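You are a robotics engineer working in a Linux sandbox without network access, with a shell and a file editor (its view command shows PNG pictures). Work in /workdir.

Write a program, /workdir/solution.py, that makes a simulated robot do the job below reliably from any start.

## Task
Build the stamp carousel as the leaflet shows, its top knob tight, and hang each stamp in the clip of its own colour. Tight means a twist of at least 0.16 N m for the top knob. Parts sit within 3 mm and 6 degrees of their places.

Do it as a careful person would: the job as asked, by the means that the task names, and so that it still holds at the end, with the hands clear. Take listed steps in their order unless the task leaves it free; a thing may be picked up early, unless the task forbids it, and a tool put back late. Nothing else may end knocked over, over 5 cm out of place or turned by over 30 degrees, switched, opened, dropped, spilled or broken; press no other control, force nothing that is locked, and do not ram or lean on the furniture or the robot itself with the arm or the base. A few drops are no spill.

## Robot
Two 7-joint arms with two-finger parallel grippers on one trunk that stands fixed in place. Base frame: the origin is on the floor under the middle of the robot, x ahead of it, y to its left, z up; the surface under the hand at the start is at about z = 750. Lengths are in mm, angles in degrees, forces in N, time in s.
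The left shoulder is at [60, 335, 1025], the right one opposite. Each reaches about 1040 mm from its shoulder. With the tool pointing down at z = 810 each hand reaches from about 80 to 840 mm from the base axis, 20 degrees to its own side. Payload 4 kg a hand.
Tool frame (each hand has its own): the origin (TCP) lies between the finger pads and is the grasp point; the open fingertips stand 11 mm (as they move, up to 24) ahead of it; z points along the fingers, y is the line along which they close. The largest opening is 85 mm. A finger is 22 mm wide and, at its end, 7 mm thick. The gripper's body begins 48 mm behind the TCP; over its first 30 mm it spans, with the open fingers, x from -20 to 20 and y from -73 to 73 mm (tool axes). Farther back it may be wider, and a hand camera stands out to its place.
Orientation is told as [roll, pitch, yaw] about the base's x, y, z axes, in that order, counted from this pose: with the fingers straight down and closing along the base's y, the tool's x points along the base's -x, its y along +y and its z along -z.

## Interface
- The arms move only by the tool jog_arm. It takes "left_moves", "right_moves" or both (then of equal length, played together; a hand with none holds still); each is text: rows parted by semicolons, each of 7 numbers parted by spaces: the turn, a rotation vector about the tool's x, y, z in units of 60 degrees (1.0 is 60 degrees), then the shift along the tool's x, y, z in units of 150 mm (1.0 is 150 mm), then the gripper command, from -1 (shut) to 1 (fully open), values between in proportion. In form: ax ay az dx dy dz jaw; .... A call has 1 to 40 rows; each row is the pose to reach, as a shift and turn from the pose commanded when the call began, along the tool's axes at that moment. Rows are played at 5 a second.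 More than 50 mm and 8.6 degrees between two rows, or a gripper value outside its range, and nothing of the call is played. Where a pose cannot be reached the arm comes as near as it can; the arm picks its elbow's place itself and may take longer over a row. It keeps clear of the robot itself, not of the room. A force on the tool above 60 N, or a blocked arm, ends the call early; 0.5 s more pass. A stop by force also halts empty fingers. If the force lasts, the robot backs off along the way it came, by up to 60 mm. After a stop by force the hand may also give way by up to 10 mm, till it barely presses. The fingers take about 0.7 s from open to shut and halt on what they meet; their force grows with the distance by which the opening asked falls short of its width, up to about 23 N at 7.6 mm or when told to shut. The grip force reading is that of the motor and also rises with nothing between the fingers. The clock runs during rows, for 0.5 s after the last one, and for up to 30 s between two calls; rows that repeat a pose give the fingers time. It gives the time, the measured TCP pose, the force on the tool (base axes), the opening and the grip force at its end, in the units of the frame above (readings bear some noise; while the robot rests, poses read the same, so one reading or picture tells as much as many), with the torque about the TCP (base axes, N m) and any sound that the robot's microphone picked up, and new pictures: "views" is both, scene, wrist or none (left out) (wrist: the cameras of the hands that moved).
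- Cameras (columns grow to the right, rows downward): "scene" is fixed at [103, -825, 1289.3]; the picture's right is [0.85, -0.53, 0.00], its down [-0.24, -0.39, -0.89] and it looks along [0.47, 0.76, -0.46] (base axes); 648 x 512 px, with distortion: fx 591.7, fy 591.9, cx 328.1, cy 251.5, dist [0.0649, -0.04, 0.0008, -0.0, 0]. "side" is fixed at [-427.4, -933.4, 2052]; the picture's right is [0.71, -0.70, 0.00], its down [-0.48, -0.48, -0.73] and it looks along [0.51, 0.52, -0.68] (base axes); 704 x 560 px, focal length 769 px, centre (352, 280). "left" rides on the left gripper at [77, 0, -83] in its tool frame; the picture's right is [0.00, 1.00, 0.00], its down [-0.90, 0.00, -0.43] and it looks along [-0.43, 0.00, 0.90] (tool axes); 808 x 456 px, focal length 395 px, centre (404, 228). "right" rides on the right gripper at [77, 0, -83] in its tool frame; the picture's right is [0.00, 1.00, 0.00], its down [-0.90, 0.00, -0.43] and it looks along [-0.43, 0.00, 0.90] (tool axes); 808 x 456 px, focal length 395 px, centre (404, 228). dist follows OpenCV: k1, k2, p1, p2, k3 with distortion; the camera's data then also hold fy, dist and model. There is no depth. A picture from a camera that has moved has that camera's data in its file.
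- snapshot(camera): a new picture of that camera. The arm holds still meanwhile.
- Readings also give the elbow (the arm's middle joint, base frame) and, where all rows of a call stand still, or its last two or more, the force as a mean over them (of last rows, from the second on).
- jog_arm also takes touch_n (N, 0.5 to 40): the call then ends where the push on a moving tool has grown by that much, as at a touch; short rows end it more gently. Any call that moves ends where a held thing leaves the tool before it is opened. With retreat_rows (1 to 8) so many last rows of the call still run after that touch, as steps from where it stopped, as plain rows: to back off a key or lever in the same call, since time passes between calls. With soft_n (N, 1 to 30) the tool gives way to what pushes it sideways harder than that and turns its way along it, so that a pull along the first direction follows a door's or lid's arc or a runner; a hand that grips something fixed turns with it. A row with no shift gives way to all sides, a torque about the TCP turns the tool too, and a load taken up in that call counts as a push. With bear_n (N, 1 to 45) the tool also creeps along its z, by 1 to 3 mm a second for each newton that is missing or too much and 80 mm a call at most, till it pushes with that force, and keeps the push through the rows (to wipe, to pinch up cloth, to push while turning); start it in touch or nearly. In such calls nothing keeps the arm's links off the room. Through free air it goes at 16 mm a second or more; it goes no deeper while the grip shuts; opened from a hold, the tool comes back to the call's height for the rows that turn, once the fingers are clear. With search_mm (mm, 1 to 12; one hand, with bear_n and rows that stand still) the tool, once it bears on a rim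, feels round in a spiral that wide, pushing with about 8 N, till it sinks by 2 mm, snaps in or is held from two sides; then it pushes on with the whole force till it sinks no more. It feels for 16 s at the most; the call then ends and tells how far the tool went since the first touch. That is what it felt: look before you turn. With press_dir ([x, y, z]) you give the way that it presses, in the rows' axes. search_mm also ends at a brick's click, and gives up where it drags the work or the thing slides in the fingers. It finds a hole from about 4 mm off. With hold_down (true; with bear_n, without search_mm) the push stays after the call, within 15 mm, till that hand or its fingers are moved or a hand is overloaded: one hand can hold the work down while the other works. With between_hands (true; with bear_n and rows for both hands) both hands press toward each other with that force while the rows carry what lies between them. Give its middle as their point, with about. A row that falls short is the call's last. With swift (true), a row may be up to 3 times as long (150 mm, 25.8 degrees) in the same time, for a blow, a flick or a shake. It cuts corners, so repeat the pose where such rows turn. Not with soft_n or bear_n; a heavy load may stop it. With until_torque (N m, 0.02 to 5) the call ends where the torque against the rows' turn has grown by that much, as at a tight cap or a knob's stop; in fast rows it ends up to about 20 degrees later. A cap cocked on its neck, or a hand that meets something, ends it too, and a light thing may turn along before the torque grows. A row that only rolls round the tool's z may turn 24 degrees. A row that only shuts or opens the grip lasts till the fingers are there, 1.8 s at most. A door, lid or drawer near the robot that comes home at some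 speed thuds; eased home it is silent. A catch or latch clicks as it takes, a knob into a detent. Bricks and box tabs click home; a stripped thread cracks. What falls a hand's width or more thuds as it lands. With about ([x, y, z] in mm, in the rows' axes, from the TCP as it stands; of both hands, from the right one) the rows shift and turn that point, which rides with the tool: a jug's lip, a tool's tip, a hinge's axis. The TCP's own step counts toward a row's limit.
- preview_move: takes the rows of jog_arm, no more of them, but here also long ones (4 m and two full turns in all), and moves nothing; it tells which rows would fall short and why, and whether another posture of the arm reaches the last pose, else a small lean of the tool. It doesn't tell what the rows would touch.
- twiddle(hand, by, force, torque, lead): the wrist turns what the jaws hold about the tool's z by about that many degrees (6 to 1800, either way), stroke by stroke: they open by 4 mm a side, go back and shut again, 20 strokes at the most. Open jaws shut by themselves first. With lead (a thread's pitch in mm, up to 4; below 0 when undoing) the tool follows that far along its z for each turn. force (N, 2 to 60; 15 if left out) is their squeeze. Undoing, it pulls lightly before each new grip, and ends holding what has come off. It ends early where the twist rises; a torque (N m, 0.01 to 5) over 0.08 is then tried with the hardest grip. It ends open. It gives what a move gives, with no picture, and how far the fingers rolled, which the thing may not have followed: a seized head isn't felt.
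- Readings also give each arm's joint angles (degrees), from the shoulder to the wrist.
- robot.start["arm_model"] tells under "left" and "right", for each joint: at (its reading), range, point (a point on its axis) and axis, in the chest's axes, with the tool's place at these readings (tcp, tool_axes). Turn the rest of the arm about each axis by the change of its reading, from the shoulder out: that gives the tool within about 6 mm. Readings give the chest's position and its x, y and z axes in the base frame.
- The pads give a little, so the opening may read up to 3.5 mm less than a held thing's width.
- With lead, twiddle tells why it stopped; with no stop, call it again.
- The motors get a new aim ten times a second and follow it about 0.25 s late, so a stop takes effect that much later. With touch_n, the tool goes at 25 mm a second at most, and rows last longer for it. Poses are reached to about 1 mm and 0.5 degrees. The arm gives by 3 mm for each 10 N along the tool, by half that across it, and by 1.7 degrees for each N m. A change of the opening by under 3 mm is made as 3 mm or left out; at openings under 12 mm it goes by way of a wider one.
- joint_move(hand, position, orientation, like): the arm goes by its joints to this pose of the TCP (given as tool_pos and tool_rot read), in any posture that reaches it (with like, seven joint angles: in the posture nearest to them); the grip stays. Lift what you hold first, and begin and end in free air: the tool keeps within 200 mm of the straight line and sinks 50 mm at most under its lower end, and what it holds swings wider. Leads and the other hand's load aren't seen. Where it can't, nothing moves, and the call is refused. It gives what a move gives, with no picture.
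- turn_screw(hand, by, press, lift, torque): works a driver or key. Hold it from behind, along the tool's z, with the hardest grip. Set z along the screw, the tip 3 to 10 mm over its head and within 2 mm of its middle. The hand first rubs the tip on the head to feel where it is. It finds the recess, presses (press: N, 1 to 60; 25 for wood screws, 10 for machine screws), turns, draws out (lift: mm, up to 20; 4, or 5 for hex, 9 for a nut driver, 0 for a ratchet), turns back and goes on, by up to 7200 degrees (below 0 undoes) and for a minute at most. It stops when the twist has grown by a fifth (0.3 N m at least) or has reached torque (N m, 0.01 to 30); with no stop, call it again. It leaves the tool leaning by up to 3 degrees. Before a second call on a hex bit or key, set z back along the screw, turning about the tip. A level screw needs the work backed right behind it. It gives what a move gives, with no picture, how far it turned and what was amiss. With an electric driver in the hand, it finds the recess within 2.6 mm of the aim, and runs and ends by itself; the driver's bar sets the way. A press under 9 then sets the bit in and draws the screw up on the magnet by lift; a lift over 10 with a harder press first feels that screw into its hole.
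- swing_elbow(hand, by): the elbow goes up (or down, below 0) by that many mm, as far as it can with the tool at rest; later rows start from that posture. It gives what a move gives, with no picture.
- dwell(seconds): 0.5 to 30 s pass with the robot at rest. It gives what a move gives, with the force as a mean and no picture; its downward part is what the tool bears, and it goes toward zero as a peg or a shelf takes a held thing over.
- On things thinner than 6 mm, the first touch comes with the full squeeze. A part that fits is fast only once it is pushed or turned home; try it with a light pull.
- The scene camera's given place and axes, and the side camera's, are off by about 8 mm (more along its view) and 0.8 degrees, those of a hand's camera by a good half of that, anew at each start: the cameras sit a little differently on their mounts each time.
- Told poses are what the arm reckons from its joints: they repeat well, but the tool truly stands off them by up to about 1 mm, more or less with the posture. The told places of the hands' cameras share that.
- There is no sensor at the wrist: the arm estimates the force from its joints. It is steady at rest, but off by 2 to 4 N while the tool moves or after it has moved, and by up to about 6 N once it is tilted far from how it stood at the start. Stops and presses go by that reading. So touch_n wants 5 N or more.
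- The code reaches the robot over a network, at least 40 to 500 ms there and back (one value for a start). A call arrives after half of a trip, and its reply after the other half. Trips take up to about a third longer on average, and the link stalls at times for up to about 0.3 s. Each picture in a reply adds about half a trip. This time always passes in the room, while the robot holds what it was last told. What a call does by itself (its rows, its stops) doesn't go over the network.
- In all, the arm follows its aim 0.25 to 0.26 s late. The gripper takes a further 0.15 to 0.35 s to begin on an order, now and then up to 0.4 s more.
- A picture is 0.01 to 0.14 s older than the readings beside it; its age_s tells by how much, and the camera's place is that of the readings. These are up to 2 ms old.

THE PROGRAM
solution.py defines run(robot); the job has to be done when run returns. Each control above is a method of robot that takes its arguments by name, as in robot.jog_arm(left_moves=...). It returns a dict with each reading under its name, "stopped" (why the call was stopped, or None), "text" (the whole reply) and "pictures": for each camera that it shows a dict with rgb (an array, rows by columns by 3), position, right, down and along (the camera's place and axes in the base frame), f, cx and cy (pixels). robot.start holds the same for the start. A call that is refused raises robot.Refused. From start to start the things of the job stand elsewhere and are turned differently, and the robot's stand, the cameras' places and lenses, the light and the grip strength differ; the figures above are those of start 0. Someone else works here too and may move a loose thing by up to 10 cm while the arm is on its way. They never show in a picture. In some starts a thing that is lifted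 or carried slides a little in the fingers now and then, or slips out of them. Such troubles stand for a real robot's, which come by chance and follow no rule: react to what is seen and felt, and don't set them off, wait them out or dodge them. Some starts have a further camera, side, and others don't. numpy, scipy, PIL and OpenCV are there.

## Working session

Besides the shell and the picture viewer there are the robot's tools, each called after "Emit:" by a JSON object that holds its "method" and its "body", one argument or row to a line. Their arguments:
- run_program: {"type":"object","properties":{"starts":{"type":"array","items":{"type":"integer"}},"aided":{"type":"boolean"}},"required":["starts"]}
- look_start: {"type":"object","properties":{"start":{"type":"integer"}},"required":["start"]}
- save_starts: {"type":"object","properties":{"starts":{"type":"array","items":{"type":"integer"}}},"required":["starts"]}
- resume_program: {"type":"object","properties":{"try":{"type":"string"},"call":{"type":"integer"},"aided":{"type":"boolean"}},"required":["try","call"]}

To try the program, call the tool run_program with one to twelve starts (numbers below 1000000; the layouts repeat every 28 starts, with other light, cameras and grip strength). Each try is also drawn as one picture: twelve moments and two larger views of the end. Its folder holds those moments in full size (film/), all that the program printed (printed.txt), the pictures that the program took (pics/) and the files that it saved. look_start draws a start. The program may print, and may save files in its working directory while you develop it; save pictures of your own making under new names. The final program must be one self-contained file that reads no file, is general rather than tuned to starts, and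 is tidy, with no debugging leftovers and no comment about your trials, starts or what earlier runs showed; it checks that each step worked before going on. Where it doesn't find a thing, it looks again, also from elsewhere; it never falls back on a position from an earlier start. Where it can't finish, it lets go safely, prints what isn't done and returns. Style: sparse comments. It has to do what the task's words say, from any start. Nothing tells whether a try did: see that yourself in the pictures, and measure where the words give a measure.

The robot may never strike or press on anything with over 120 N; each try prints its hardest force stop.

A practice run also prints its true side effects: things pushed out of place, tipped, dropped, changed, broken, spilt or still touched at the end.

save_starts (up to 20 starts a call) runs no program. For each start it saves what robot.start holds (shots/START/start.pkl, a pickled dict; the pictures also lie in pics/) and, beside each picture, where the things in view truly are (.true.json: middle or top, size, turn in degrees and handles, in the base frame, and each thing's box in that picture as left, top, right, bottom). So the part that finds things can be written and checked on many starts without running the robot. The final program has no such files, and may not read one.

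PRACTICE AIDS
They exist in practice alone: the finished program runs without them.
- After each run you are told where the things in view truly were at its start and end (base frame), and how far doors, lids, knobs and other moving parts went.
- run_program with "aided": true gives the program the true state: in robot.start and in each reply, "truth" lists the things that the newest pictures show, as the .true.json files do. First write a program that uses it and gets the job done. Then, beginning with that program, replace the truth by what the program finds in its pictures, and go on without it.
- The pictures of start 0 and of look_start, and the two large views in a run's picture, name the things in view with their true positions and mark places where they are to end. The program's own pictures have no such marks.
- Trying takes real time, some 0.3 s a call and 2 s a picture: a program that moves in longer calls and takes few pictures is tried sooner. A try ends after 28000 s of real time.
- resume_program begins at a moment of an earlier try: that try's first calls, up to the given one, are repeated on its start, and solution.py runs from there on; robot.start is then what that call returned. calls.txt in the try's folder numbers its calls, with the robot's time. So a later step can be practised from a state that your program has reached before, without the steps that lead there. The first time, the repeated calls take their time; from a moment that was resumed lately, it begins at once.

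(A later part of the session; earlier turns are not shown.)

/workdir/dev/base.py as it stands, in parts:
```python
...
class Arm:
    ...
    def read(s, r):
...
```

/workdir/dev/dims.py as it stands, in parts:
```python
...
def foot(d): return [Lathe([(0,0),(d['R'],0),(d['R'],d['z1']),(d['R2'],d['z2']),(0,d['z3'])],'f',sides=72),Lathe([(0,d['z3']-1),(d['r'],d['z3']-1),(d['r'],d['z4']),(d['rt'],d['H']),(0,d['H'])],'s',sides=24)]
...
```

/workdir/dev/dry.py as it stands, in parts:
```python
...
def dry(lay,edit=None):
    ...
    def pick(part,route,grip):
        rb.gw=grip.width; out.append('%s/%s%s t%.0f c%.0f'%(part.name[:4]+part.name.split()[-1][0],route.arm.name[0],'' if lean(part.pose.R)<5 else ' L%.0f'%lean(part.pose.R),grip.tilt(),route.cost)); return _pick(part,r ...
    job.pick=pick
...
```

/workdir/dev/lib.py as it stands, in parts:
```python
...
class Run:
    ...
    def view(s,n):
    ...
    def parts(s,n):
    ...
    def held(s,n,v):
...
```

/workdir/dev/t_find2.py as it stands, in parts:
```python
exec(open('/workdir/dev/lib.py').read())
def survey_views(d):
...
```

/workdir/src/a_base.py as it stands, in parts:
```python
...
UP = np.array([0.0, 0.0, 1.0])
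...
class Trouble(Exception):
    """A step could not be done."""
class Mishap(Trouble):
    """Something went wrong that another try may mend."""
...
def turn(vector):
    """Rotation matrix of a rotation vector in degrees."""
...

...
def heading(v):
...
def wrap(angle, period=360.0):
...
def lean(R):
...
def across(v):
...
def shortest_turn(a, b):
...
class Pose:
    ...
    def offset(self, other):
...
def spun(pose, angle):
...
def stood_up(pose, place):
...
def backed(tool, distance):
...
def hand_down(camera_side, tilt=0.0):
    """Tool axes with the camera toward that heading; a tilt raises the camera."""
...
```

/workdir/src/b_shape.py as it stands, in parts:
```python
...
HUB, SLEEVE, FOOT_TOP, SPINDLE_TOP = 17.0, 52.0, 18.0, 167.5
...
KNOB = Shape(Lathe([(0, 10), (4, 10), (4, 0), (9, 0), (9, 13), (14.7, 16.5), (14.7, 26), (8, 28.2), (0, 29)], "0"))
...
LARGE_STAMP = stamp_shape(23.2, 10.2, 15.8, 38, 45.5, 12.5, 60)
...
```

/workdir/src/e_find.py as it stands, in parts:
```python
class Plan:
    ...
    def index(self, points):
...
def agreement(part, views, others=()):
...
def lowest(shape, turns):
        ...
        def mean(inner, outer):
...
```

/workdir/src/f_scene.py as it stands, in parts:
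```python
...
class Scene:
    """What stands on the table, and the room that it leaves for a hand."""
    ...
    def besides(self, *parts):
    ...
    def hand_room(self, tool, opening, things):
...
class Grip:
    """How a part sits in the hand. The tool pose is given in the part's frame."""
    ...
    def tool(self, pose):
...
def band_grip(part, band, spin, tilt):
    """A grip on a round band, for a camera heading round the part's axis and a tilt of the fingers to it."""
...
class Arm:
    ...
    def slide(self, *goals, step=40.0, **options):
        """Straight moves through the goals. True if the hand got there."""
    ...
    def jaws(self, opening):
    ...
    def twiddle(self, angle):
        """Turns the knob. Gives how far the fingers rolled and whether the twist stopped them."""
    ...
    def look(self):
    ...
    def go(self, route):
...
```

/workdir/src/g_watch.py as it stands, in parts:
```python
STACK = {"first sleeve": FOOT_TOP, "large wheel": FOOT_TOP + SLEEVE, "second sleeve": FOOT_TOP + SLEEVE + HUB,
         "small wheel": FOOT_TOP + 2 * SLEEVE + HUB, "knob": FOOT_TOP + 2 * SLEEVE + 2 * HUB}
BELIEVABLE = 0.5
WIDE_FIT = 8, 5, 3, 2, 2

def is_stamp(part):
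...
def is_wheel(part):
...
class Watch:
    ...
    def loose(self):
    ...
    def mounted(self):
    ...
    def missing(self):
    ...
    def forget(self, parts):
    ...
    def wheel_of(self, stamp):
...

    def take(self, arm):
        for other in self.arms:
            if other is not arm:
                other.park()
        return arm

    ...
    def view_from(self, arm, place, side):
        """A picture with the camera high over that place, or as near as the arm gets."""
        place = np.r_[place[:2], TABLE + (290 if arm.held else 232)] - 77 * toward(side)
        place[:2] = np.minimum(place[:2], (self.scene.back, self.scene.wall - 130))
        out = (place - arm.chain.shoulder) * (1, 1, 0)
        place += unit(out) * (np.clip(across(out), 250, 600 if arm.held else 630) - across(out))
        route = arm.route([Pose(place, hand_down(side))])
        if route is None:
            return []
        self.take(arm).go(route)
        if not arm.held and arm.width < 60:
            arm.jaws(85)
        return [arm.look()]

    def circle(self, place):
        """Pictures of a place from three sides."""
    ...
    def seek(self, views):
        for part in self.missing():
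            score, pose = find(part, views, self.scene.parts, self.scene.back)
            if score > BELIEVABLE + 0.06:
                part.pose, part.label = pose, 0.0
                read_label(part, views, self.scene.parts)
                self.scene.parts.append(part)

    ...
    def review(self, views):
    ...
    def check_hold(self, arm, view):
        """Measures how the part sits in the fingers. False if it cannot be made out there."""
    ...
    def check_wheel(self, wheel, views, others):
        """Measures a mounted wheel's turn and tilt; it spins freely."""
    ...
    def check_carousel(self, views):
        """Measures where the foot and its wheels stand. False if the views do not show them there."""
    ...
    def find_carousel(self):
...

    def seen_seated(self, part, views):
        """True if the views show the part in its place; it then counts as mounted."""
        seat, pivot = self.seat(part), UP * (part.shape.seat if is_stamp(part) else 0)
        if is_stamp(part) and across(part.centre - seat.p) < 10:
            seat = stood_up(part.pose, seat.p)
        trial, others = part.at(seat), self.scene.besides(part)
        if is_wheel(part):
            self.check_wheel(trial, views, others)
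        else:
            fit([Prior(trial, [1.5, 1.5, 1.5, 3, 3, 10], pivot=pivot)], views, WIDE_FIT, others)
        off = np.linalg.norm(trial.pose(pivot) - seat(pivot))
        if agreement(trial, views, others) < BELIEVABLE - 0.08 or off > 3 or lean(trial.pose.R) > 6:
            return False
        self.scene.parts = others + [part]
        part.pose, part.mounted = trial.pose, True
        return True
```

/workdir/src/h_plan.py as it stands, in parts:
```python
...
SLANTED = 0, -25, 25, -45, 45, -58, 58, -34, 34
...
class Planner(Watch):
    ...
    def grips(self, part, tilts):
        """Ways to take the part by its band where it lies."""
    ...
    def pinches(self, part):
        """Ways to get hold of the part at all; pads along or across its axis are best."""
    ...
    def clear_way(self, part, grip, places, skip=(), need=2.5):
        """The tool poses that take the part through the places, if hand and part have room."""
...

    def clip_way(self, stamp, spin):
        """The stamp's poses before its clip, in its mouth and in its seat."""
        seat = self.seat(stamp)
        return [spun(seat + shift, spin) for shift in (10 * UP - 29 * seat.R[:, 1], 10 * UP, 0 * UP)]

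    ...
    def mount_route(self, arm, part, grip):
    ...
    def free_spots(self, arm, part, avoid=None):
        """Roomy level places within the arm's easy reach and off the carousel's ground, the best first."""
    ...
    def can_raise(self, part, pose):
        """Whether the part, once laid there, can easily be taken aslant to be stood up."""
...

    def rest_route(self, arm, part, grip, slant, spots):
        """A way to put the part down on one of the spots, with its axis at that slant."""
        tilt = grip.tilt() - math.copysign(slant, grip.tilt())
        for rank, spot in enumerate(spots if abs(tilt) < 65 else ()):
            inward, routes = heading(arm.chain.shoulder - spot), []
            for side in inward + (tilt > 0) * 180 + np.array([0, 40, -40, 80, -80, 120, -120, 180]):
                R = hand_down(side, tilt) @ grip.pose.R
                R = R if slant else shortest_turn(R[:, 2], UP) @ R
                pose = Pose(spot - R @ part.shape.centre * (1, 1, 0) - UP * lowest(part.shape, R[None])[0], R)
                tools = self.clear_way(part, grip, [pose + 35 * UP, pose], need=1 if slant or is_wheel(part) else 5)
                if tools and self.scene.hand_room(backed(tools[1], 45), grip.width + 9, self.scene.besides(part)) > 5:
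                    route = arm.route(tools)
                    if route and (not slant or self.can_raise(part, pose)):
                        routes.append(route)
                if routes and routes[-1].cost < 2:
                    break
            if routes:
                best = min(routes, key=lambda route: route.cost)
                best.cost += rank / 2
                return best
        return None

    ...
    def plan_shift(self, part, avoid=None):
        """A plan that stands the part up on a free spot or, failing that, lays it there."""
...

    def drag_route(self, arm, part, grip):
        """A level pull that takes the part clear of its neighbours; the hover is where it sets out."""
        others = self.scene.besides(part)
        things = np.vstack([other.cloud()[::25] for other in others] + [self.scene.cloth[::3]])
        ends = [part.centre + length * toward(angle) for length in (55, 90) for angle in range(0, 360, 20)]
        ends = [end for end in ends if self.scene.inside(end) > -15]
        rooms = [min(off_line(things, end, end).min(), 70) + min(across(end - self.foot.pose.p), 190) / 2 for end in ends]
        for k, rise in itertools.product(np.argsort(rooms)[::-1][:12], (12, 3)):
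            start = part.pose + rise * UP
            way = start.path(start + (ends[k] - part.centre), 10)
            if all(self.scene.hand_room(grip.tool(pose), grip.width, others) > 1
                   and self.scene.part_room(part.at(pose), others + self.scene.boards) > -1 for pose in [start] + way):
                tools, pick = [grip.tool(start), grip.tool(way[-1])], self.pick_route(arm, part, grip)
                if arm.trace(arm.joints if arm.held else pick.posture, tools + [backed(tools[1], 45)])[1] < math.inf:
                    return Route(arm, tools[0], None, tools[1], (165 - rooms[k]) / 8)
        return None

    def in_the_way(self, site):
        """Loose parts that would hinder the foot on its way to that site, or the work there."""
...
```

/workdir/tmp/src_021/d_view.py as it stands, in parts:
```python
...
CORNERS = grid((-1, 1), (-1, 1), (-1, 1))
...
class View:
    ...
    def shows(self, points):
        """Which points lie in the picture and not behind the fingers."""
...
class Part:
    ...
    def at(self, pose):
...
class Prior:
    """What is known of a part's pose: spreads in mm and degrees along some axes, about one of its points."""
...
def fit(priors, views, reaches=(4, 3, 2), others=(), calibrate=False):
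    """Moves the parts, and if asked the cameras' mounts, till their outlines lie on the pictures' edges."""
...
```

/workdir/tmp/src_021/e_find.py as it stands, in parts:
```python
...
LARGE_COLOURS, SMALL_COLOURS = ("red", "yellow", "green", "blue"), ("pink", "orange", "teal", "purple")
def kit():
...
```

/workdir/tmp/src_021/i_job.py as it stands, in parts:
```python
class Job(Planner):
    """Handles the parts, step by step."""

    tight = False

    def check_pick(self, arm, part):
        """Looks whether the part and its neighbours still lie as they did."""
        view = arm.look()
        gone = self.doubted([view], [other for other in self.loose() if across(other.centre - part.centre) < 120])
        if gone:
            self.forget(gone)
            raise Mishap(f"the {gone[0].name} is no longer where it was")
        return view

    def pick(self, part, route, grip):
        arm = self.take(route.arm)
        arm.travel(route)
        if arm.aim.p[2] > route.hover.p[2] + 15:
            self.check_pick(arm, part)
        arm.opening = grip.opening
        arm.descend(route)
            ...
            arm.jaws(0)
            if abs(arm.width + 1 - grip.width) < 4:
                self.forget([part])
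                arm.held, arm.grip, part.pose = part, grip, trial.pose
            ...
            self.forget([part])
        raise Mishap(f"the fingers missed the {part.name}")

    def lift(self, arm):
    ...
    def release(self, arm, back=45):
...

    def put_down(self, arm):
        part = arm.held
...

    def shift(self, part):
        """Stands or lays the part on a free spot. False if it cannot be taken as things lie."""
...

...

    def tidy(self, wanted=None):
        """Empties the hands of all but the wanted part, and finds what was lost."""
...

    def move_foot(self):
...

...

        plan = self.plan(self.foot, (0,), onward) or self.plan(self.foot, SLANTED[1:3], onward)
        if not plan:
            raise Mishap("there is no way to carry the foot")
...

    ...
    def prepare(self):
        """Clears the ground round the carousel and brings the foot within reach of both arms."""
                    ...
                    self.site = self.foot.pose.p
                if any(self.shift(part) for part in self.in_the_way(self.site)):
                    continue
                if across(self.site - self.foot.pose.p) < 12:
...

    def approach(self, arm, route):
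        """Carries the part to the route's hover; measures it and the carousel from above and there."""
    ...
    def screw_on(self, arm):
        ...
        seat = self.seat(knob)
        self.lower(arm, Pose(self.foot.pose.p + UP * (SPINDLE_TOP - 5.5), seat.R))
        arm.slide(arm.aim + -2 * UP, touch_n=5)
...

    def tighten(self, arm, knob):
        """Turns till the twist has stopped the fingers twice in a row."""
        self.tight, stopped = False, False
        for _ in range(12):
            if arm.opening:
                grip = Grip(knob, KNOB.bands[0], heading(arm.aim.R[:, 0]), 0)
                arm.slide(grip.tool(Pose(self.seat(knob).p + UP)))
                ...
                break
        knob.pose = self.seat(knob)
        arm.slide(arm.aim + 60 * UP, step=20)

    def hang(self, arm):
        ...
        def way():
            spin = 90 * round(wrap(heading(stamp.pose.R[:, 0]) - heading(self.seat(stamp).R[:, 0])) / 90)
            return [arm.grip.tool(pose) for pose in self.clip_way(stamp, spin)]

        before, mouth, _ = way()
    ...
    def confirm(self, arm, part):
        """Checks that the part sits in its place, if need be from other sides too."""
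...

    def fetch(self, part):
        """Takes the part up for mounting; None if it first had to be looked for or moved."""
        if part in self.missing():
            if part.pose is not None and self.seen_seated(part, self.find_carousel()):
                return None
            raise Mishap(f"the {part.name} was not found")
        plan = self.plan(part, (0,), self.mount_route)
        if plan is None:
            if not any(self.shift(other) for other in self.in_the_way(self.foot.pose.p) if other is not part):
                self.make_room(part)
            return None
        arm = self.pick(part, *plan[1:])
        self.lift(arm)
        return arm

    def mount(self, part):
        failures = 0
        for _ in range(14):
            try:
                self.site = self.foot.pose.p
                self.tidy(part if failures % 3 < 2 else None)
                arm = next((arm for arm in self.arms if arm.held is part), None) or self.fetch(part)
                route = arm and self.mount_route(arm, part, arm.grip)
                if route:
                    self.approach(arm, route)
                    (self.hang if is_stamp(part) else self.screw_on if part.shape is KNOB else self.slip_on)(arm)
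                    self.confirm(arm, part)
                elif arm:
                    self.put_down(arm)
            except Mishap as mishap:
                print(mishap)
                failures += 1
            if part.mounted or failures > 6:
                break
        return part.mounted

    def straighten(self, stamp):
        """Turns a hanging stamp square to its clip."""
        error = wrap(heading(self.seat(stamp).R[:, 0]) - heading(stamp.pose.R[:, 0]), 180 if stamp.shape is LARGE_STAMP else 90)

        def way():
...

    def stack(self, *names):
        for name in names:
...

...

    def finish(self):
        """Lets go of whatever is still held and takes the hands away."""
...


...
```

View /workdir/start0/pics/000_scene.png

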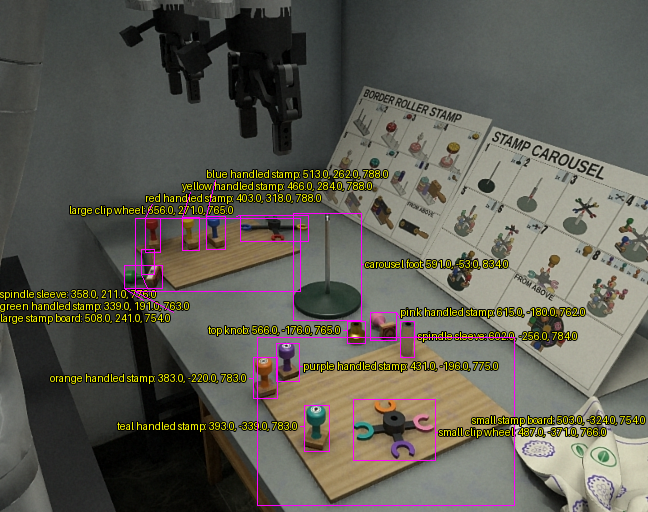

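```bash
cd /workdir && cat > dev/sub.py <<'EOF'
def sub(f,a,b,n=1):
    f='/workdir/src/'+f; s=open(f).read(); assert s.count(a)==n,(f,a,s.count(a)); open(f,'w').write(s.replace(a,b))
def between(f,a,b,new):
    f='/workdir/src/'+f; s=open(f).read(); assert s.count(a)==1,(a,s.count(a)); i=s.index(a); j=s.index(b,i); open(f,'w').write(s[:i]+new+s[j:])
EOF
cat > tmp/p.py <<'EOF'
exec(open('/workdir/dev/sub.py').read())
J='i_job.py'; W='g_watch.py'; H='h_plan.py'
# ---- watch
sub(W,'''            if score > BELIEVABLE + 0.06:
''','''            if score > BELIEVABLE + (0.05 if part.colours else 0.1):
''')
sub(W,'''        for part in self.missing():
            if part in self.missing() and part.pose is not None:
                self.review(self.circle(part.centre))
''','''        for part in self.missing():
            if part in self.missing() and part.pose is not None:
                if not (self.over_seat(part) and self.seen_seated(part, self.find_carousel())):
                    self.review(self.circle(part.centre))
''')
sub(W,'''    def take(self, arm):''','''    def over_seat(self, part):
        if is_stamp(part) and not self.wheel_of(part).mounted:
            return False
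        off = part.pose.p - self.seat(part).p
        return across(off) < 35 and off[2] > -10

    def take(self, arm):''')
between(W,'''    def seen_seated(self, part, views):''','''        self.scene.parts = others + [part]''','''    def seen_seated(self, part, views):
        """True if the views show the part in its place, or so near it that it need only be set right there."""
        seat, pivot = self.seat(part), UP * (part.shape.seat if is_stamp(part) else 0)
        others = self.scene.besides(part)

        def fitted(pose):
            trial = part.at(pose)
            if is_wheel(part):
                self.check_wheel(trial, views, others)
            else:
                fit([Prior(trial, [1.5, 1.5, 1.5, 3, 3, 10], pivot=pivot)], views, WIDE_FIT, others)
            off = np.linalg.norm(trial.pose(pivot) - pose(pivot))
            near = off < 3 + 2 * is_stamp(part) and lean(trial.pose.R) < 6 + 9 * is_stamp(part)
            return agreement(trial, views, others) * near, trial.pose

        starts = [seat] + [seat + UNSCREWED * UP] * (part.shape is KNOB)
        if is_stamp(part):
            starts = [stood_up(part.pose, seat.p)] if across(part.centre - seat.p) < 10 else starts
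            starts += [spun(seat, spin) for spin in (30, -30)]
        score, pose = max(map(fitted, starts), key=lambda result: result[0])
        if score < BELIEVABLE - 0.08:
            return False
''')
sub(W,'''        part.pose, part.mounted = trial.pose, True''','''        part.pose, part.mounted = pose, True''')
sub(W,'''BELIEVABLE = 0.5
''','''UNSCREWED = 6.0
BELIEVABLE = 0.5
''')
# ---- planner
between(H,'''    def rest_route(self, arm, part, grip, slant, spots):''','''            if routes:
                best =''','''    def rest_route(self, arm, part, grip, slant, spots):
        """A way to put the part down on one of the spots, with its axis at that slant; None is just as it is held."""
        tilt = 0 if slant is None else grip.tilt() - math.copysign(slant, grip.tilt())
        for rank, spot in enumerate(spots if abs(tilt) < 65 else ()):
            inward, routes = heading(arm.chain.shoulder - spot), []
            for side in inward + (tilt > 0) * 180 + np.array([0, 40, -40, 80, -80, 120, -120, 180]):
                R = hand_down(side, tilt) @ grip.pose.R
                R = shortest_turn(R[:, 2], UP) @ R if slant == 0 else R
                low = lowest(part.shape, R[None])[0] - 5 * (slant is None)
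                pose = Pose(spot - R @ part.shape.centre * (1, 1, 0) - UP * low, R)
                tools = self.clear_way(part, grip, [pose + 35 * UP, pose], need=1 if slant != 0 or is_wheel(part) else 5)
                if tools and self.scene.hand_room(backed(tools[1], 45), grip.width + 9, self.scene.besides(part)) > 5:
                    route = arm.route(tools)
                    if route and (not slant or self.can_raise(part, pose)):
                        routes.append(route)
                if routes and routes[-1].cost < 2:
                    break
''')
sub(H,'''    def drag_route(self, arm, part, grip):''','''    def hindrances(self, part):
        """The neighbours without which the part could be taken, the worst first."""
        near = [other for other in self.loose() if other is not part and across(other.centre - part.centre) < 170]
        everything, self.scene.parts = self.scene.parts, self.scene.besides(*near)
        plan = near and self.plan_shift(part)
        self.scene.parts = everything
        if not plan:
            return []
        _, route, grip = plan
        rooms = {other: min(self.scene.hand_room(tool, grip.opening, [other]) for tool in (route.hover, route.goal))
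                 + across(other.centre - part.centre) / 10 for other in near}
        return sorted(near, key=rooms.get)[:3]

    def drag_route(self, arm, part, grip):''')
# ---- job
sub(J,'''            if abs(arm.width + 1 - grip.width) < 4:
''','''            grip.width = grip.width if grip.firm else max(arm.width, 10)
            if abs(arm.width + 1 - grip.width) < 4:
''')
sub(J,'the fingers missed the {part.name}','the {part.name} could not be taken')
between(J,'''    def put_down(self, arm):''','''        if route is None:''','''    def put_down(self, arm, avoid=None):
        part = arm.held
        spots = self.free_spots(arm, part, avoid) or self.free_spots(arm, part)
        route = next(filter(None, (self.rest_route(arm, part, arm.grip, slant, spots) for slant in (0, 90, 102, None))), None)
''')
between(J,'''    def shift(self, part):''','''    def tidy(self''','''    def shift(self, part, avoid=None):
        """Stands or lays the part on a free spot. False if it cannot be taken as things lie."""
        plan = self.plan_shift(part, avoid)
        if plan:
            arm = self.pick(part, *plan[1:])
            self.lift(arm)
            self.put_down(arm, avoid)
        return bool(plan)

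    def drag(self, part):
        """Pulls the part clear of its neighbours. False if the fingers cannot get at it."""
        plan = self.plan(part, self.pinches(part), self.drag_route)
        if plan:
            arm = self.pick(part, *plan[1:])
            route, height = self.drag_route(arm, part, arm.grip), arm.aim.p[2]
            if route:
                arm.slide(route.hover, route.goal, step=5, touch_n=10)
                arm.slide(arm.aim + (height - arm.aim.p[2]) * UP, step=4, touch_n=6)
            self.forget([self.release(arm)])
        return bool(plan)

    def make_room(self, part):
        """Moves whatever keeps the part from being mounted: things beside the carousel, itself or its neighbours."""
        blockers = [other for other in self.in_the_way(self.site) if other is not part]
        if not (any(map(self.shift, blockers)) or self.shift(part, part if lean(part.pose.R) < 5 else None)
                or any(self.shift(other, part) for other in self.hindrances(part))
                or any(map(self.drag, sorted(blockers + [part], key=lambda other: lean(other.pose.R) < 5)))):
            self.forget([part])
            raise Mishap(f"there is no way to take the {part.name}")

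''')
sub(J,'''        plan = self.plan(self.foot, (0,), onward) or self.plan(self.foot, SLANTED[1:3], onward)
''','''        plan = self.plan(self.foot, self.grips(self.foot, SLANTED[:3]), onward)
''')
sub(J,'''                if any(self.shift(part) for part in self.in_the_way(self.site)):
''','''                if any(map(self.shift, self.in_the_way(self.site))):
''')
sub(J,'Pose(self.foot.pose.p + UP * (SPINDLE_TOP - 5.5), seat.R)','seat + UNSCREWED * UP')
sub(J,'grip = Grip(knob, KNOB.bands[0], heading(arm.aim.R[:, 0]), 0)','grip = band_grip(knob, KNOB.bands[0], heading(arm.aim.R[:, 0]), 0)')
sub(J,'''            view = arm.look()
            if self.check_hold(arm, view) and self.check_carousel([view]) and across(way()[1].p - arm.tool.p) < 4:
''','''            if self.check_carousel([arm.look()]) and across(way()[1].p - arm.tool.p) < 4:
''')
between(J,'''    def fetch(self, part):''','''    def stack(self''','''    def fetch(self, part):
        """Takes the part up for mounting; None if it first had to be looked for or moved."""
        if part in self.missing() and (part.pose is None or not self.seen_seated(part, self.find_carousel())):
            raise Mishap(f"the {part.name} was not found")
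        if part.mounted:
            return None
        plan = self.plan(part, self.grips(part, (0,)), self.mount_route)
        if plan is None:
            self.make_room(part)
            return None
        arm = self.pick(part, *plan[1:])
        self.lift(arm)
        return arm

    def mount(self, part):
        failures = 0
        for _ in range(20):
            if part.mounted or failures > 7:
                break
            try:
                if not self.mounted() and across(self.site - self.foot.pose.p) > 25:
                    self.prepare()
                self.site = self.foot.pose.p
                self.tidy(part if failures % 3 < 2 else None)
                arm = next((arm for arm in self.arms if arm.held is part), None) or self.fetch(part)
                route = arm and self.mount_route(arm, part, arm.grip)
                if route:
                    self.approach(arm, route)
                    (self.hang if is_stamp(part) else self.screw_on if part.shape is KNOB else self.slip_on)(arm)
                    self.confirm(arm, part)
                elif arm:
                    self.put_down(arm)
            except Mishap as mishap:
                print(mishap)
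                failures += 1
        return part.mounted

    def straighten(self, stamp):
        """Sets a hanging stamp upright and square in its clip, if it is not."""
        goal, neck = self.clip_way(stamp, self.spin_of(stamp))[2], UP * stamp.shape.seat
        way = [stamp.pose + 5 * UP, goal + 5 * UP, goal]

        def onward(arm, _, grip):
            tools = self.clear_way(stamp, grip, way, [self.wheel_of(stamp)], 1)
            return tools and arm.route(tools)

        crooked = np.linalg.norm(stamp.pose.offset(goal)[3:]) > 5 or np.linalg.norm(goal(neck) - stamp.pose(neck)) > 2.5
        plan = crooked and self.plan(stamp, self.grips(stamp, SLANTED[:5]), onward)
        if plan:
            arm = self.pick(stamp, *plan[1:])
            arm.slide(*map(arm.grip.tool, way), step=5, touch_n=8)
            self.release(arm)
            self.confirm(arm, stamp)

    def fasten(self):
        """Goes back to a knob that is not tight."""
        knob = self.parts["knob"]
        plan = self.plan(knob, self.grips(knob, (0,)), self.pick_route)
        if plan:
            _, route, grip = plan
            arm = self.take(route.arm)
            arm.go(route)
            arm.jaws(grip.opening)
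            self.tighten(arm, knob)
            self.confirm(arm, knob)

    def inspect(self):
        """Looks the carousel over and mends what is amiss. What a second round of views misses too counts as lost."""
        self.tidy()
        knob = self.parts["knob"]
        doubted = [part for part in self.mounted() if is_stamp(part) or part is knob and not self.tight]
        for _ in range(2):
            if doubted:
                views = self.find_carousel()
                doubted = [part for part in doubted if not self.seen_seated(part, views)]
        self.forget(doubted)
        if knob.mounted and not self.tight:
            self.fasten()
        for stamp in filter(is_stamp, self.mounted()):
            self.straighten(stamp)

''')
EOF
cp -r src tmp/src_pre && python tmp/p.py && grep -n "yaw\|twiddle" runs/021_start28/log.txt | sed -n '1,200p' | awk 'NR%3==0 || /twiddle/' | cut -c1-170
```

```text
17:    found red stamp [403.7 318.3 787. ] lean 0 yaw -106 0.76 label 3.82
20:    found blue stamp [513.6 261.9 787.3] lean 0 yaw 91 0.70 label 6.66
23:    found teal stamp [ 392.7 -339.3  783. ] lean 0 yaw 38 0.69 label 0.00
26:    found first sleeve [ 602.7 -255.7  783.7] lean 0 yaw -1 0.81 label 0.00
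95:    seated large wheel True 0.73 [475.1  -0.4 819. ] lean 0.2 yaw 18.5
119:    foot True 0.64 [474.7  -0.2 749.3] [ 0.4 -0.2 -0.2] | l 0.61 yaw 18.5 lean 0.3
140:    foot True 0.62 [475.2  -0.1 749.3] [ 0.6 -0.1 -0.3] | l 0.74 yaw 18.5 lean 3.6
165:    found red stamp [485.8 164.1 767.8] lean 89 yaw -72 0.79 label 20.00
211:    foot True 0.65 [474.3  -0.5 750.2] [-0.4 -0.5  0.7] | l 0.68 yaw 18.7 lean 4.3
231:    foot True 0.63 [475.1  -0.3 749.9] [ 0.6 -0.2  0. ] | l 0.71 yaw 19.3 lean 2.1
243:    foot True 0.60 [475.1  -0.5 749.7] [ 0.   0.3 -0.5] | l 0.71 yaw 20.0 lean 3.9
330:    foot True 0.64 [473.9   0.4 749.7] [-0.1  0.2 -0.2] | l 0.66 yaw 20.0 lean 3.6
340:    seated green stamp True 0.74 [415.7 -20.4 784.7] lean 2.0 yaw -70.4
350:    seated red stamp True 0.77 [535.7  20.7 783.4] lean 1.8 yaw 108.5
368:    foot True 0.64 [474.6  -0.1 749.8] [-0.1  0.2  0. ] | l 0.68 yaw 20.0 lean 0.1
392:    foot True 0.65 [474.1   0.3 750.3] [-0.5  0.7  0.6] | l 0.60 yaw 20.0 lean 3.3
402:    seated small wheel True 0.79 [474.   -0.  888.9] lean 0.2 yaw 65.0
477:#402 734 twiddle 540.0 None [474.1, 0.2, 950.7] 44.4
479:#404 781 twiddle 540.0 None [474.3, 0.2, 945.3] 44.0
481:#406 829 twiddle 540.0 None [473.6, 0.8, 944.8] 44.4
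483:#408 884 twiddle 504.0 the twist at the wrist rose to the torque asked for [474.1, -0.2, 944.0] 44.4
485:#410 897 twiddle 2.0 the twist at the wrist rose to the torque asked for [473.6, 0.2, 947.4] 44.0
488:    seated knob True 0.82 [475.    0.2 906.6] lean 0.4 yaw -60.8
512:    foot True 0.55 [474.7  -0.1 749.9] [ 0.1 -0.1 -0.3] | l 0.55 yaw 17.2 lean 0.3 | s 0.55 yaw 62.3 lean 0.0
534:    foot True 0.63 [473.3   0.4 749.7] [-1.3  0.3 -0.1] | l 0.53 yaw 17.0 lean 0.3 | s 0.00 yaw 62.6 lean 2.7
546:    foot True 0.66 [473.9   0.6 750. ] [0.4 0.  0.2] | l 0.65 yaw 17.3 lean 0.6 | s 0.62 yaw 61.7 lean 0.4
566:    foot True 0.55 [474.1   0.2 750. ] [ 0.4  0.1 -0.1] | l 0.56 yaw 17.3 lean 0.7 | s 0.67 yaw 61.6 lean 1.1
632:    foot True 0.64 [474.4   0.6 750.1] [0.3 0.3 0. ] | l 0.47 yaw 17.1 lean 0.2 | s 0.00 yaw 61.9 lean 0.3
644:    foot True 0.66 [474.3   0.5 749.8] [ 0.  -0.1 -0.1] | l 0.62 yaw 17.4 lean 0.9 | s 0.64 yaw 61.9 lean 0.2
687:    foot True 0.46 [473.6  -0.3 749.8] [-0.1  0.2  0.1] | l 0.49 yaw 16.4 lean 2.0 | s 0.42 yaw 61.9 lean 0.2
697:    seated pink stamp True 0.62 [492.   34.6 863. ] lean 2.8 yaw -26.5
706:    seated red stamp True 0.77 [535.1  19.5 783.5] lean 0.2 yaw 103.1
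709:    seated orange stamp True 0.64 [437.9  19.9 861.6] lean 1.7 yaw 59.2
712:    seated pink stamp True 0.67 [491.3  34.4 861.6] lean 2.8 yaw -26.9
```

```bash
cd /workdir && cat > tmp/p.py <<'EOF'
exec(open('/workdir/dev/sub.py').read())
J='i_job.py'; W='g_watch.py'; H='h_plan.py'
sub(J,'''    tight = False
''','''    twisted = False
''')
between(J,'''        self.tight, stopped = False, False''','''        knob.pose = self.seat(knob)''','''        self.twisted, stopped = False, False
        for _ in range(12):
            if arm.opening:
                grip = band_grip(knob, KNOB.bands[0], heading(arm.aim.R[:, 0]), 0)
                arm.slide(grip.tool(Pose(self.seat(knob).p + UP)))
            before, (rolled, stopped) = stopped, arm.twiddle(540)
            self.twisted = before and stopped and rolled < 60
            if self.twisted:
                break
''')
sub(J,'''            spin = 90 * round(wrap(heading(stamp.pose.R[:, 0]) - heading(self.seat(stamp).R[:, 0])) / 90)
            return [arm.grip.tool(pose) for pose in self.clip_way(stamp, spin)]
''','''            return [arm.grip.tool(pose) for pose in self.clip_way(stamp)]
''')
sub(H,'''    def clip_way(self, stamp, spin):
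        """The stamp's poses before its clip, in its mouth and in its seat."""
        seat = self.seat(stamp)
''','''    def clip_way(self, stamp, spin=None):
        """The stamp's poses before its clip, in its mouth and in its seat; by default with the least turn."""
        seat, period = self.seat(stamp), 180 if stamp.shape is LARGE_STAMP else 90
        if spin is None:
            spin = period * round((heading(stamp.pose.R[:, 0]) - heading(seat.R[:, 0])) / period)
''')
sub(J,'self.clip_way(stamp, self.spin_of(stamp))[2]','self.clip_way(stamp)[2]')
sub(J,'''        crooked = np.linalg.norm(stamp.pose.offset(goal)[3:]) > 5 or np.linalg.norm(goal(neck) - stamp.pose(neck)) > 2.5
''','''        askew, off = stamp.pose.offset(goal)[5], np.linalg.norm(goal(neck) - stamp.pose(neck))
        crooked = abs(askew) > 4.5 or lean(stamp.pose.R) > 5 or off > 2.7
''')
between(J,'''    def fasten(self):''','''    def finish(self):''','''    def inspect(self):
        """Looks the hanging stamps over. One that a second round of views misses too counts as lost."""
        self.tidy()
        doubted = list(filter(is_stamp, self.mounted()))
        for _ in range(2):
            if doubted:
                views = self.find_carousel()
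                doubted = [part for part in doubted if not self.seen_seated(part, views)]
        self.forget(doubted)
        for stamp in filter(is_stamp, self.mounted()):
            self.straighten(stamp)

    def stack(self, *names):
        for name in names:
            if not self.mount(self.parts[name]):
                raise Trouble(f"the {name} could not be mounted")

    def hang_all(self, colours):
        stamps = [self.parts[colour + " stamp"] for colour in colours]
        for _ in range(3):
            for stamp in sorted(stamps, key=lambda stamp: lean(stamp.pose.R) if stamp in self.loose() else 180):
                self.mount(stamp)
            try:
                self.inspect()
                if all(stamp.mounted for stamp in stamps):
                    return
            except Mishap as mishap:
                print(mishap)

    def tight(self):
        knob = self.parts["knob"]
        return self.twisted and knob.mounted and knob.pose.p[2] < self.seat(knob).p[2] + 2.7

    def fasten(self):
        """Screws the knob on, and goes back to it if it is not tight or not down."""
        knob = self.parts["knob"]
        for _ in range(3):
            self.stack("knob")
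            plan = not self.tight() and self.plan(knob, self.grips(knob, (0,)), self.pick_route)
            if not plan:
                return
            _, route, grip = plan
            try:
                arm = self.take(route.arm)
                arm.go(route)
                arm.jaws(grip.opening)
                self.tighten(arm, knob)
                self.confirm(arm, knob)
            except Mishap as mishap:
                print(mishap)

    def build(self):
        self.stack("first sleeve", "large wheel")
        self.hang_all(LARGE_COLOURS)
        self.stack("second sleeve", "small wheel")
        self.fasten()
        self.hang_all(LARGE_COLOURS + SMALL_COLOURS)

    def undone(self):
        names = [f"the {name} is not in its place" for name, part in self.parts.items() if not part.mounted]
        return names + ["the knob is not tight"] * (not self.tight())

''')
between(W,'''        starts = [seat] + [seat + UNSCREWED''','''        if score < BELIEVABLE - 0.08:''','''        starts = [seat] + [seat + UNSCREWED * UP] * (part.shape is KNOB)
        if is_stamp(part):
            starts = [stood_up(part.pose, seat.p)] * (across(part.centre - seat.p) < 10) + [spun(seat, a) for a in (0, 30, -30)]
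        score, pose = 0, None
        for start in starts:
            if score < 0.68:
                score, pose = max((score, pose), fitted(start), key=lambda result: result[0])
''')
EOF
python tmp/p.py && cat > dev/t_seat.py <<'EOF'
exec(open('/workdir/dev/lib.py').read())
# for every find_carousel-like triple / single view: test seen_seated for all parts whose base is mounted
class Wt(Watch):
    def __init__(s): s.scene=Scene(); s.arms=[]
for d in sys.argv[1].split(','):
    R=Run(d); ns=sorted(R.L); free=[n for n in ns if not R.L[n]['held']]
    for n in free:
        P=R.parts(n)
        if 'foot' not in P or not any(p.mounted for p in P.values()): continue
        v=R.view(n)
        if v.shows(P['foot'].pose.p+UP*90+40*CORNERS).mean()<.7: continue
        k=ns.index(n); V=[v]+[R.view(m) for m in ns[k+1:k+3] if not R.L[m]['held'] and m-n<12 and R.L[m]['w']>80 and R.L[n]['w']>80]
        w=Wt(); w.foot=P['foot']; K={p.name:p for p in kit()}; K.update({k:p for k,p in P.items() if k!='foot'}); w.parts=K; w.scene.parts=list(P.values())
        out=[]
        order=list(STACK); top=sum(K[o].mounted for o in order)
        for name,p in K.items():
            if is_stamp(p) and not w.wheel_of(p).mounted: continue
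            if not is_stamp(p) and (order.index(name)>top or order.index(name)<top-1): continue
            was,pose,parts=p.mounted,p.pose,list(w.scene.parts)
            if p.pose is None: p.pose=Pose((0,0,0))
            sc=[]; _a=agreement
            def agreement(*a,**k): r=_a(*a,**k); sc.append(r); return r
            r=w.seen_seated(p,V); agreement=_a
            s=agreement(p,V,w.scene.parts) if r else max(sc)
            if r!=was or (not was and s>.33): out.append('%s%s %s %.2f'%('' if r==was else '**',name,'M' if was else '-',s))
            p.mounted,p.pose,w.scene.parts=was,pose,parts
        print(d,n,len(V),'; '.join(out),flush=True)
EOF
export OMP_NUM_THREADS=1 OPENBLAS_NUM_THREADS=1; (timeout 550 python dev/t_seat.py 021_start28 > tmp/o1.txt 2>&1 &  timeout 550 python dev/t_seat.py 021_start31 > tmp/o2.txt 2>&1; wait); cut -c1-220 tmp/o1.txt tmp/o2.txt
```

```text
021_start28 80 1 **large wheel - 0.73
021_start28 133 3 
021_start28 137 2 
021_start28 292 3 
021_start28 294 3 
021_start28 296 2 
021_start28 315 1 **second sleeve - 0.50
021_start28 337 1 **small wheel - 0.79; **second sleeve M 0.30
021_start28 412 1 purple stamp - 0.41; **knob - 0.81
021_start28 434 1 **pink stamp - 0.49; **orange stamp - 0.73; **teal stamp - 0.43
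021_start28 457 1 **pink stamp - 0.47; **teal stamp - 0.43; **purple stamp - 0.71
021_start28 492 2 **knob M 0.00
021_start28 494 1 **knob M 0.00
021_start28 538 1 **teal stamp - 0.76
021_start28 583 1 **pink stamp - 0.68; **teal stamp M 0.38
021_start28 586 3 
021_start28 588 2 
021_start28 590 1 
021_start31 91 1 **large wheel - 0.73; **first sleeve M 0.38
021_start31 144 3 **green stamp M 0.00
021_start31 203 2 
021_start31 249 1 **yellow stamp - 0.61
021_start31 313 1 **yellow stamp M 0.00; **blue stamp - 0.65
021_start31 317 3 
021_start31 319 3 
021_start31 321 3 
021_start31 329 3 
021_start31 331 3 
021_start31 335 3 
021_start31 409 1 **second sleeve - 0.62
021_start31 431 1 **small wheel - 0.78
021_start31 447 3 
021_start31 451 2 
021_start31 481 1 teal stamp - 0.35; **knob - 0.79
021_start31 535 3 
021_start31 539 2 **red stamp M 0.37
021_start31 597 2 
021_start31 652 3 
021_start31 656 2 **knob M 0.00
021_start31 658 1 **blue stamp M 0.00; **knob M 0.00
021_start31 709 3 
021_start31 713 2 **red stamp M 0.39
021_start31 766 3 
021_start31 790 1 **orange stamp M 0.00; **knob M 0.00
021_start31 823 3 
021_start31 827 1 **red stamp M 0.39
021_start31 852 1 **orange stamp M 0.00; **knob M 0.00
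021_start31 927 3 
021_start31 931 2 **yellow stamp M 0.30; **orange stamp M 0.32
021_start31 979 3 **teal stamp - 0.73
021_start31 981 3 **teal stamp - 0.74
021_start31 983 3 **teal stamp - 0.74
021_start31 985 3 
021_start31 987 2 
021_start31 989 1 
021_start31 1015 3 
021_start31 1017 2 
021_start31 1019 1 
```

```bash
cd /workdir && grep -h "seated" runs/02[01]_start*/log.txt | awk '{print $2,$3,$4,$5}' | sort | awk '{k=$1" "$2" "$3; a[k]=a[k]" "$4} END{for(k in a) print k":"a[k]}' | sort
cat > tmp/p.py <<'EOF'
exec(open('/workdir/dev/sub.py').read())
W='g_watch.py'
sub(W,'''        if score < BELIEVABLE - 0.08:
            return False
''','''        # An empty clip looks a little like its stamp in a single view.
        if score < BELIEVABLE + (0.05 if is_stamp(part) and len(views) < 2 else -0.07):
            return False
''')
EOF
python tmp/p.py
python - <<'EOF'
s=open('/workdir/dev/dry.py').read()
s=s.replace("out.append('%s/%s%s t%.0f c%.0f'%(part.name[:4]","out.append('%s%s/%s%s t%.0f c%.0f'%('' if grip.firm else 'DRAG ',part.name[:4]")
open('/workdir/dev/dry.py','w').write(s)
EOF
export OMP_NUM_THREADS=1 OPENBLAS_NUM_THREADS=1; (timeout 550 python dev/dry.py 0 3 7 10 11 13 > tmp/o1.txt 2>&1 &  timeout 550 python dev/dry.py 17 19 20 21 23 26 > tmp/o2.txt 2>&1; wait); cat tmp/o1.txt tmp/o2.txt
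```

```text
blue stamp True: 0.65 0.69 0.71 0.73 0.73 0.73 0.74 0.75 0.75 0.75 0.76 0.76 0.79 0.79 0.79 0.79 0.81
first sleeve True: 0.64 0.76 0.78 0.80 0.84
green stamp True: 0.68 0.68 0.70 0.71 0.71 0.73 0.73 0.74 0.74 0.76 0.76 0.78 0.78 0.79 0.80
knob True 0.79: [491.
knob True 0.80: [461.3
knob True 0.82: [475.
large wheel True: 0.71 0.73 0.73 0.75 0.75
orange stamp True: 0.64 0.64 0.65 0.65 0.68
pink stamp True: 0.62 0.62 0.62 0.63 0.63 0.63 0.66 0.67
purple stamp True: 0.62 0.62 0.63 0.63 0.64 0.65 0.65
red stamp False: 0.00 0.05 0.77 0.77
red stamp True: 0.70 0.72 0.72 0.73 0.73 0.74 0.74 0.75 0.77 0.77 0.77 0.78 0.79 0.80 0.82
second sleeve True: 0.48 0.52 0.60 0.74
small wheel True: 0.78 0.79 0.79 0.80
teal stamp False: 0.54
teal stamp True: 0.64 0.64 0.65 0.65 0.66 0.68 0.70 0.70
yellow stamp True: 0.60 0.68 0.69 0.73 0.73 0.74 0.74 0.75 0.76 0.76 0.77 0.78 0.78 0.79 0.80 0.80
0 20s calls 320 [591. -54.] [475.  -0.] [] | footf/r t0 c0, firss/r t0 c0, largw/l L5 t0 c0, blues/l t0 c0, red s/l t0 c0, yells/l t0 c0, secos/l t0 c0, grees/r L92 t90 c1, grees/r L90 t58 c0, grees/r t0 c0, secos/l t0 c0, smalw/r t0 c0, knobk/r L180 t-125 c0, knobk/r L90 t58 c0, knobk/r t0 c0, orans/r t0 c0, purps/r t0 c0, teals/r t0 c0, pinks/r L92 t58 c0, pinks/r t0 c0
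3 12s calls 291 [461.  21.] [461.  21.] [] | blues/l L87 t-90 c0, secos/l L89 t-90 c0, secos/l L90 t58 c2, firss/r t0 c0, largw/l L6 t0 c0, grees/l t0 c0, red s/l t0 c3, yells/l t0 c0, blues/l L90 t-58 c0, blues/l t0 c0, secos/l t0 c0, smalw/r t0 c0, knobk/r t0 c6, orans/r t0 c0, purps/r t0 c0, pinks/r t0 c0, teals/r L92 t58 c0, teals/r t0 c0
7 14s calls 291 [567.  30.] [475.   0.] [] | grees/l L75 t-90 c0, footf/l t0 c0, firss/r t0 c0, largw/l t0 c0, blues/l L11 t0 c5, red s/l L14 t0 c0, yells/l L87 t90 c0, yells/l L90 t58 c5, yells/l t0 c0, grees/l L90 t-58 c0, grees/l t0 c0, secos/l t0 c0, smalw/r t0 c0, knobk/r t0 c0, pinks/r t0 c0, purps/r t0 c0, orans/r t0 c0, teals/r t0 c0
10 11s calls 240 [636. -82.] [460. -15.] [] | footf/r t0 c0, firss/l t0 c0, largw/l t0 c0, yells/r t0 c0, grees/l t0 c0, red s/l L17 t0 c7, blues/l L88 t58 c0, blues/l t0 c0, secos/r t0 c0, smalw/r L8 t0 c0, knobk/r t0 c0, purps/r t0 c2, orans/r t0 c0, teals/r t0 c0, pinks/r t0 c0
11 15s calls 314 [624. -41.] [475.  -0.] [] | grees/l L88 t-90 c0, grees/l L90 t-45 c0, footf/r t0 c0, firss/r t0 c0, largw/l L6 t0 c0, grees/l t0 c0, blues/l t0 c0, red s/l t0 c0, yells/l L88 t45 c1, yells/l t0 c0, secos/l L90 t58 c0, secos/l t0 c0, smalw/r t0 c0, knobk/r t0 c0, purps/r t0 c0, orans/r t0 c0, teals/r t0 c1, pinks/r L91 t90 c0, pinks/r L90 t58 c0, pinks/r t0 c0
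13 12s calls 280 [428.  20.] [428.  20.] [] | grees/r L88 t-90 c0, firss/r t0 c0, largw/l L6 t0 c0, blues/l t0 c0, yells/l t0 c0, red s/l L88 t90 c8, red s/l L90 t-58 c3, red s/l t0 c0, grees/l L90 t-45 c1, grees/r t0 c0, secos/l t0 c0, smalw/r t0 c0, knobk/l t0 c1, pinks/r t0 c0, teals/r t0 c0, purps/r t0 c0, orans/r t0 c6
17 15s calls 308 [ 496. -139.] [ 430. -120.] [] | teals/r L92 t-45 c0, footf/r t0 c0, firss/r t0 c0, largw/l t0 c0, red s/l t0 c0, yells/l t0 c0, blues/r L11 t0 c0, grees/l L93 t90 c0, grees/l L90 t-58 c0, grees/r t0 c0, secos/l L90 t90 c0, secos/l L90 t58 c0, secos/l t0 c0, smalw/r t0 c0, knobk/r t0 c0, teals/r t0 c0, purps/r t0 c3, pinks/r t0 c3, orans/r t0 c1
19 9s calls 259 [490.  48.] [490.  48.] [] | red s/l L88 t45 c0, firss/l t0 c0, largw/l t0 c0, red s/l t0 c0, blues/l t0 c0, yells/l t0 c0, grees/l L87 t-125 c1, grees/l L90 t-58 c0, grees/l t0 c0, secos/r t0 c0, smalw/r t0 c0, knobk/r t0 c0, orans/r t0 c3, pinks/r t0 c0, teals/r t0 c0, purps/r t0 c0
20 14s calls 331 [525.  -8.] [525.  -8.] [] | red s/l L93 t58 c0, firss/r t0 c2, largw/l t0 c0, red s/r t0 c0, grees/l t0 c0, blues/l t0 c0, yells/r L87 t58 c1, yells/l t0 c0, secos/l L90 t58 c0, secos/l t0 c0, smalw/r t0 c0, knobk/r t0 c0, pinks/r t0 c0, orans/r L91 t-115 c0, orans/r L90 t-58 c0, orans/r t0 c0, teals/l L92 t58 c3, teals/l t0 c0, purps/r L92 t45 c0, purps/r t0 c0
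21 13s calls 265 [ 429. -123.] [ 429. -123.] [] | yells/r L88 t-45 c0, firss/l t0 c0, largw/l L5 t0 c0, yells/r t0 c0, grees/l t0 c0, red s/r t0 c0, blues/l L11 t0 c7, secos/r L90 t90 c0, secos/r L90 t-58 c0, secos/r t0 c0, smalw/r t0 c0, knobk/l t0 c3, purps/r t0 c0, teals/r t0 c0, orans/r t0 c0, pinks/r t0 c3
23 14s calls 284 [604.  44.] [430.  45.] [] | footf/l t0 c0, firss/l t0 c0, largw/l L6 t0 c0, red s/l t0 c0, blues/l t0 c0, grees/l t0 c0, yells/l L12 t0 c0, secos/r L90 t58 c0, secos/r t0 c0, smalw/r t0 c0, knobk/r L68 t-45 c0, knobk/r t0 c0, teals/r t0 c0, orans/r t0 c0, pinks/r t0 c0, purps/r L92 t90 c0, purps/r L90 t58 c0, purps/r t0 c0
26 12s calls 254 [546.  31.] [460.  30.] [] | footf/l t0 c0, firss/l t0 c0, largw/l t0 c0, red s/l t0 c2, grees/l t0 c2, yells/l t0 c0, blues/r L18 t0 c1, secos/r L90 t90 c0, secos/r L90 t58 c0, secos/r t0 c0, smalw/r t0 c0, knobk/r t0 c0, purps/r t0 c0, pinks/r t0 c0, orans/r t0 c0, teals/l t0 c0
```

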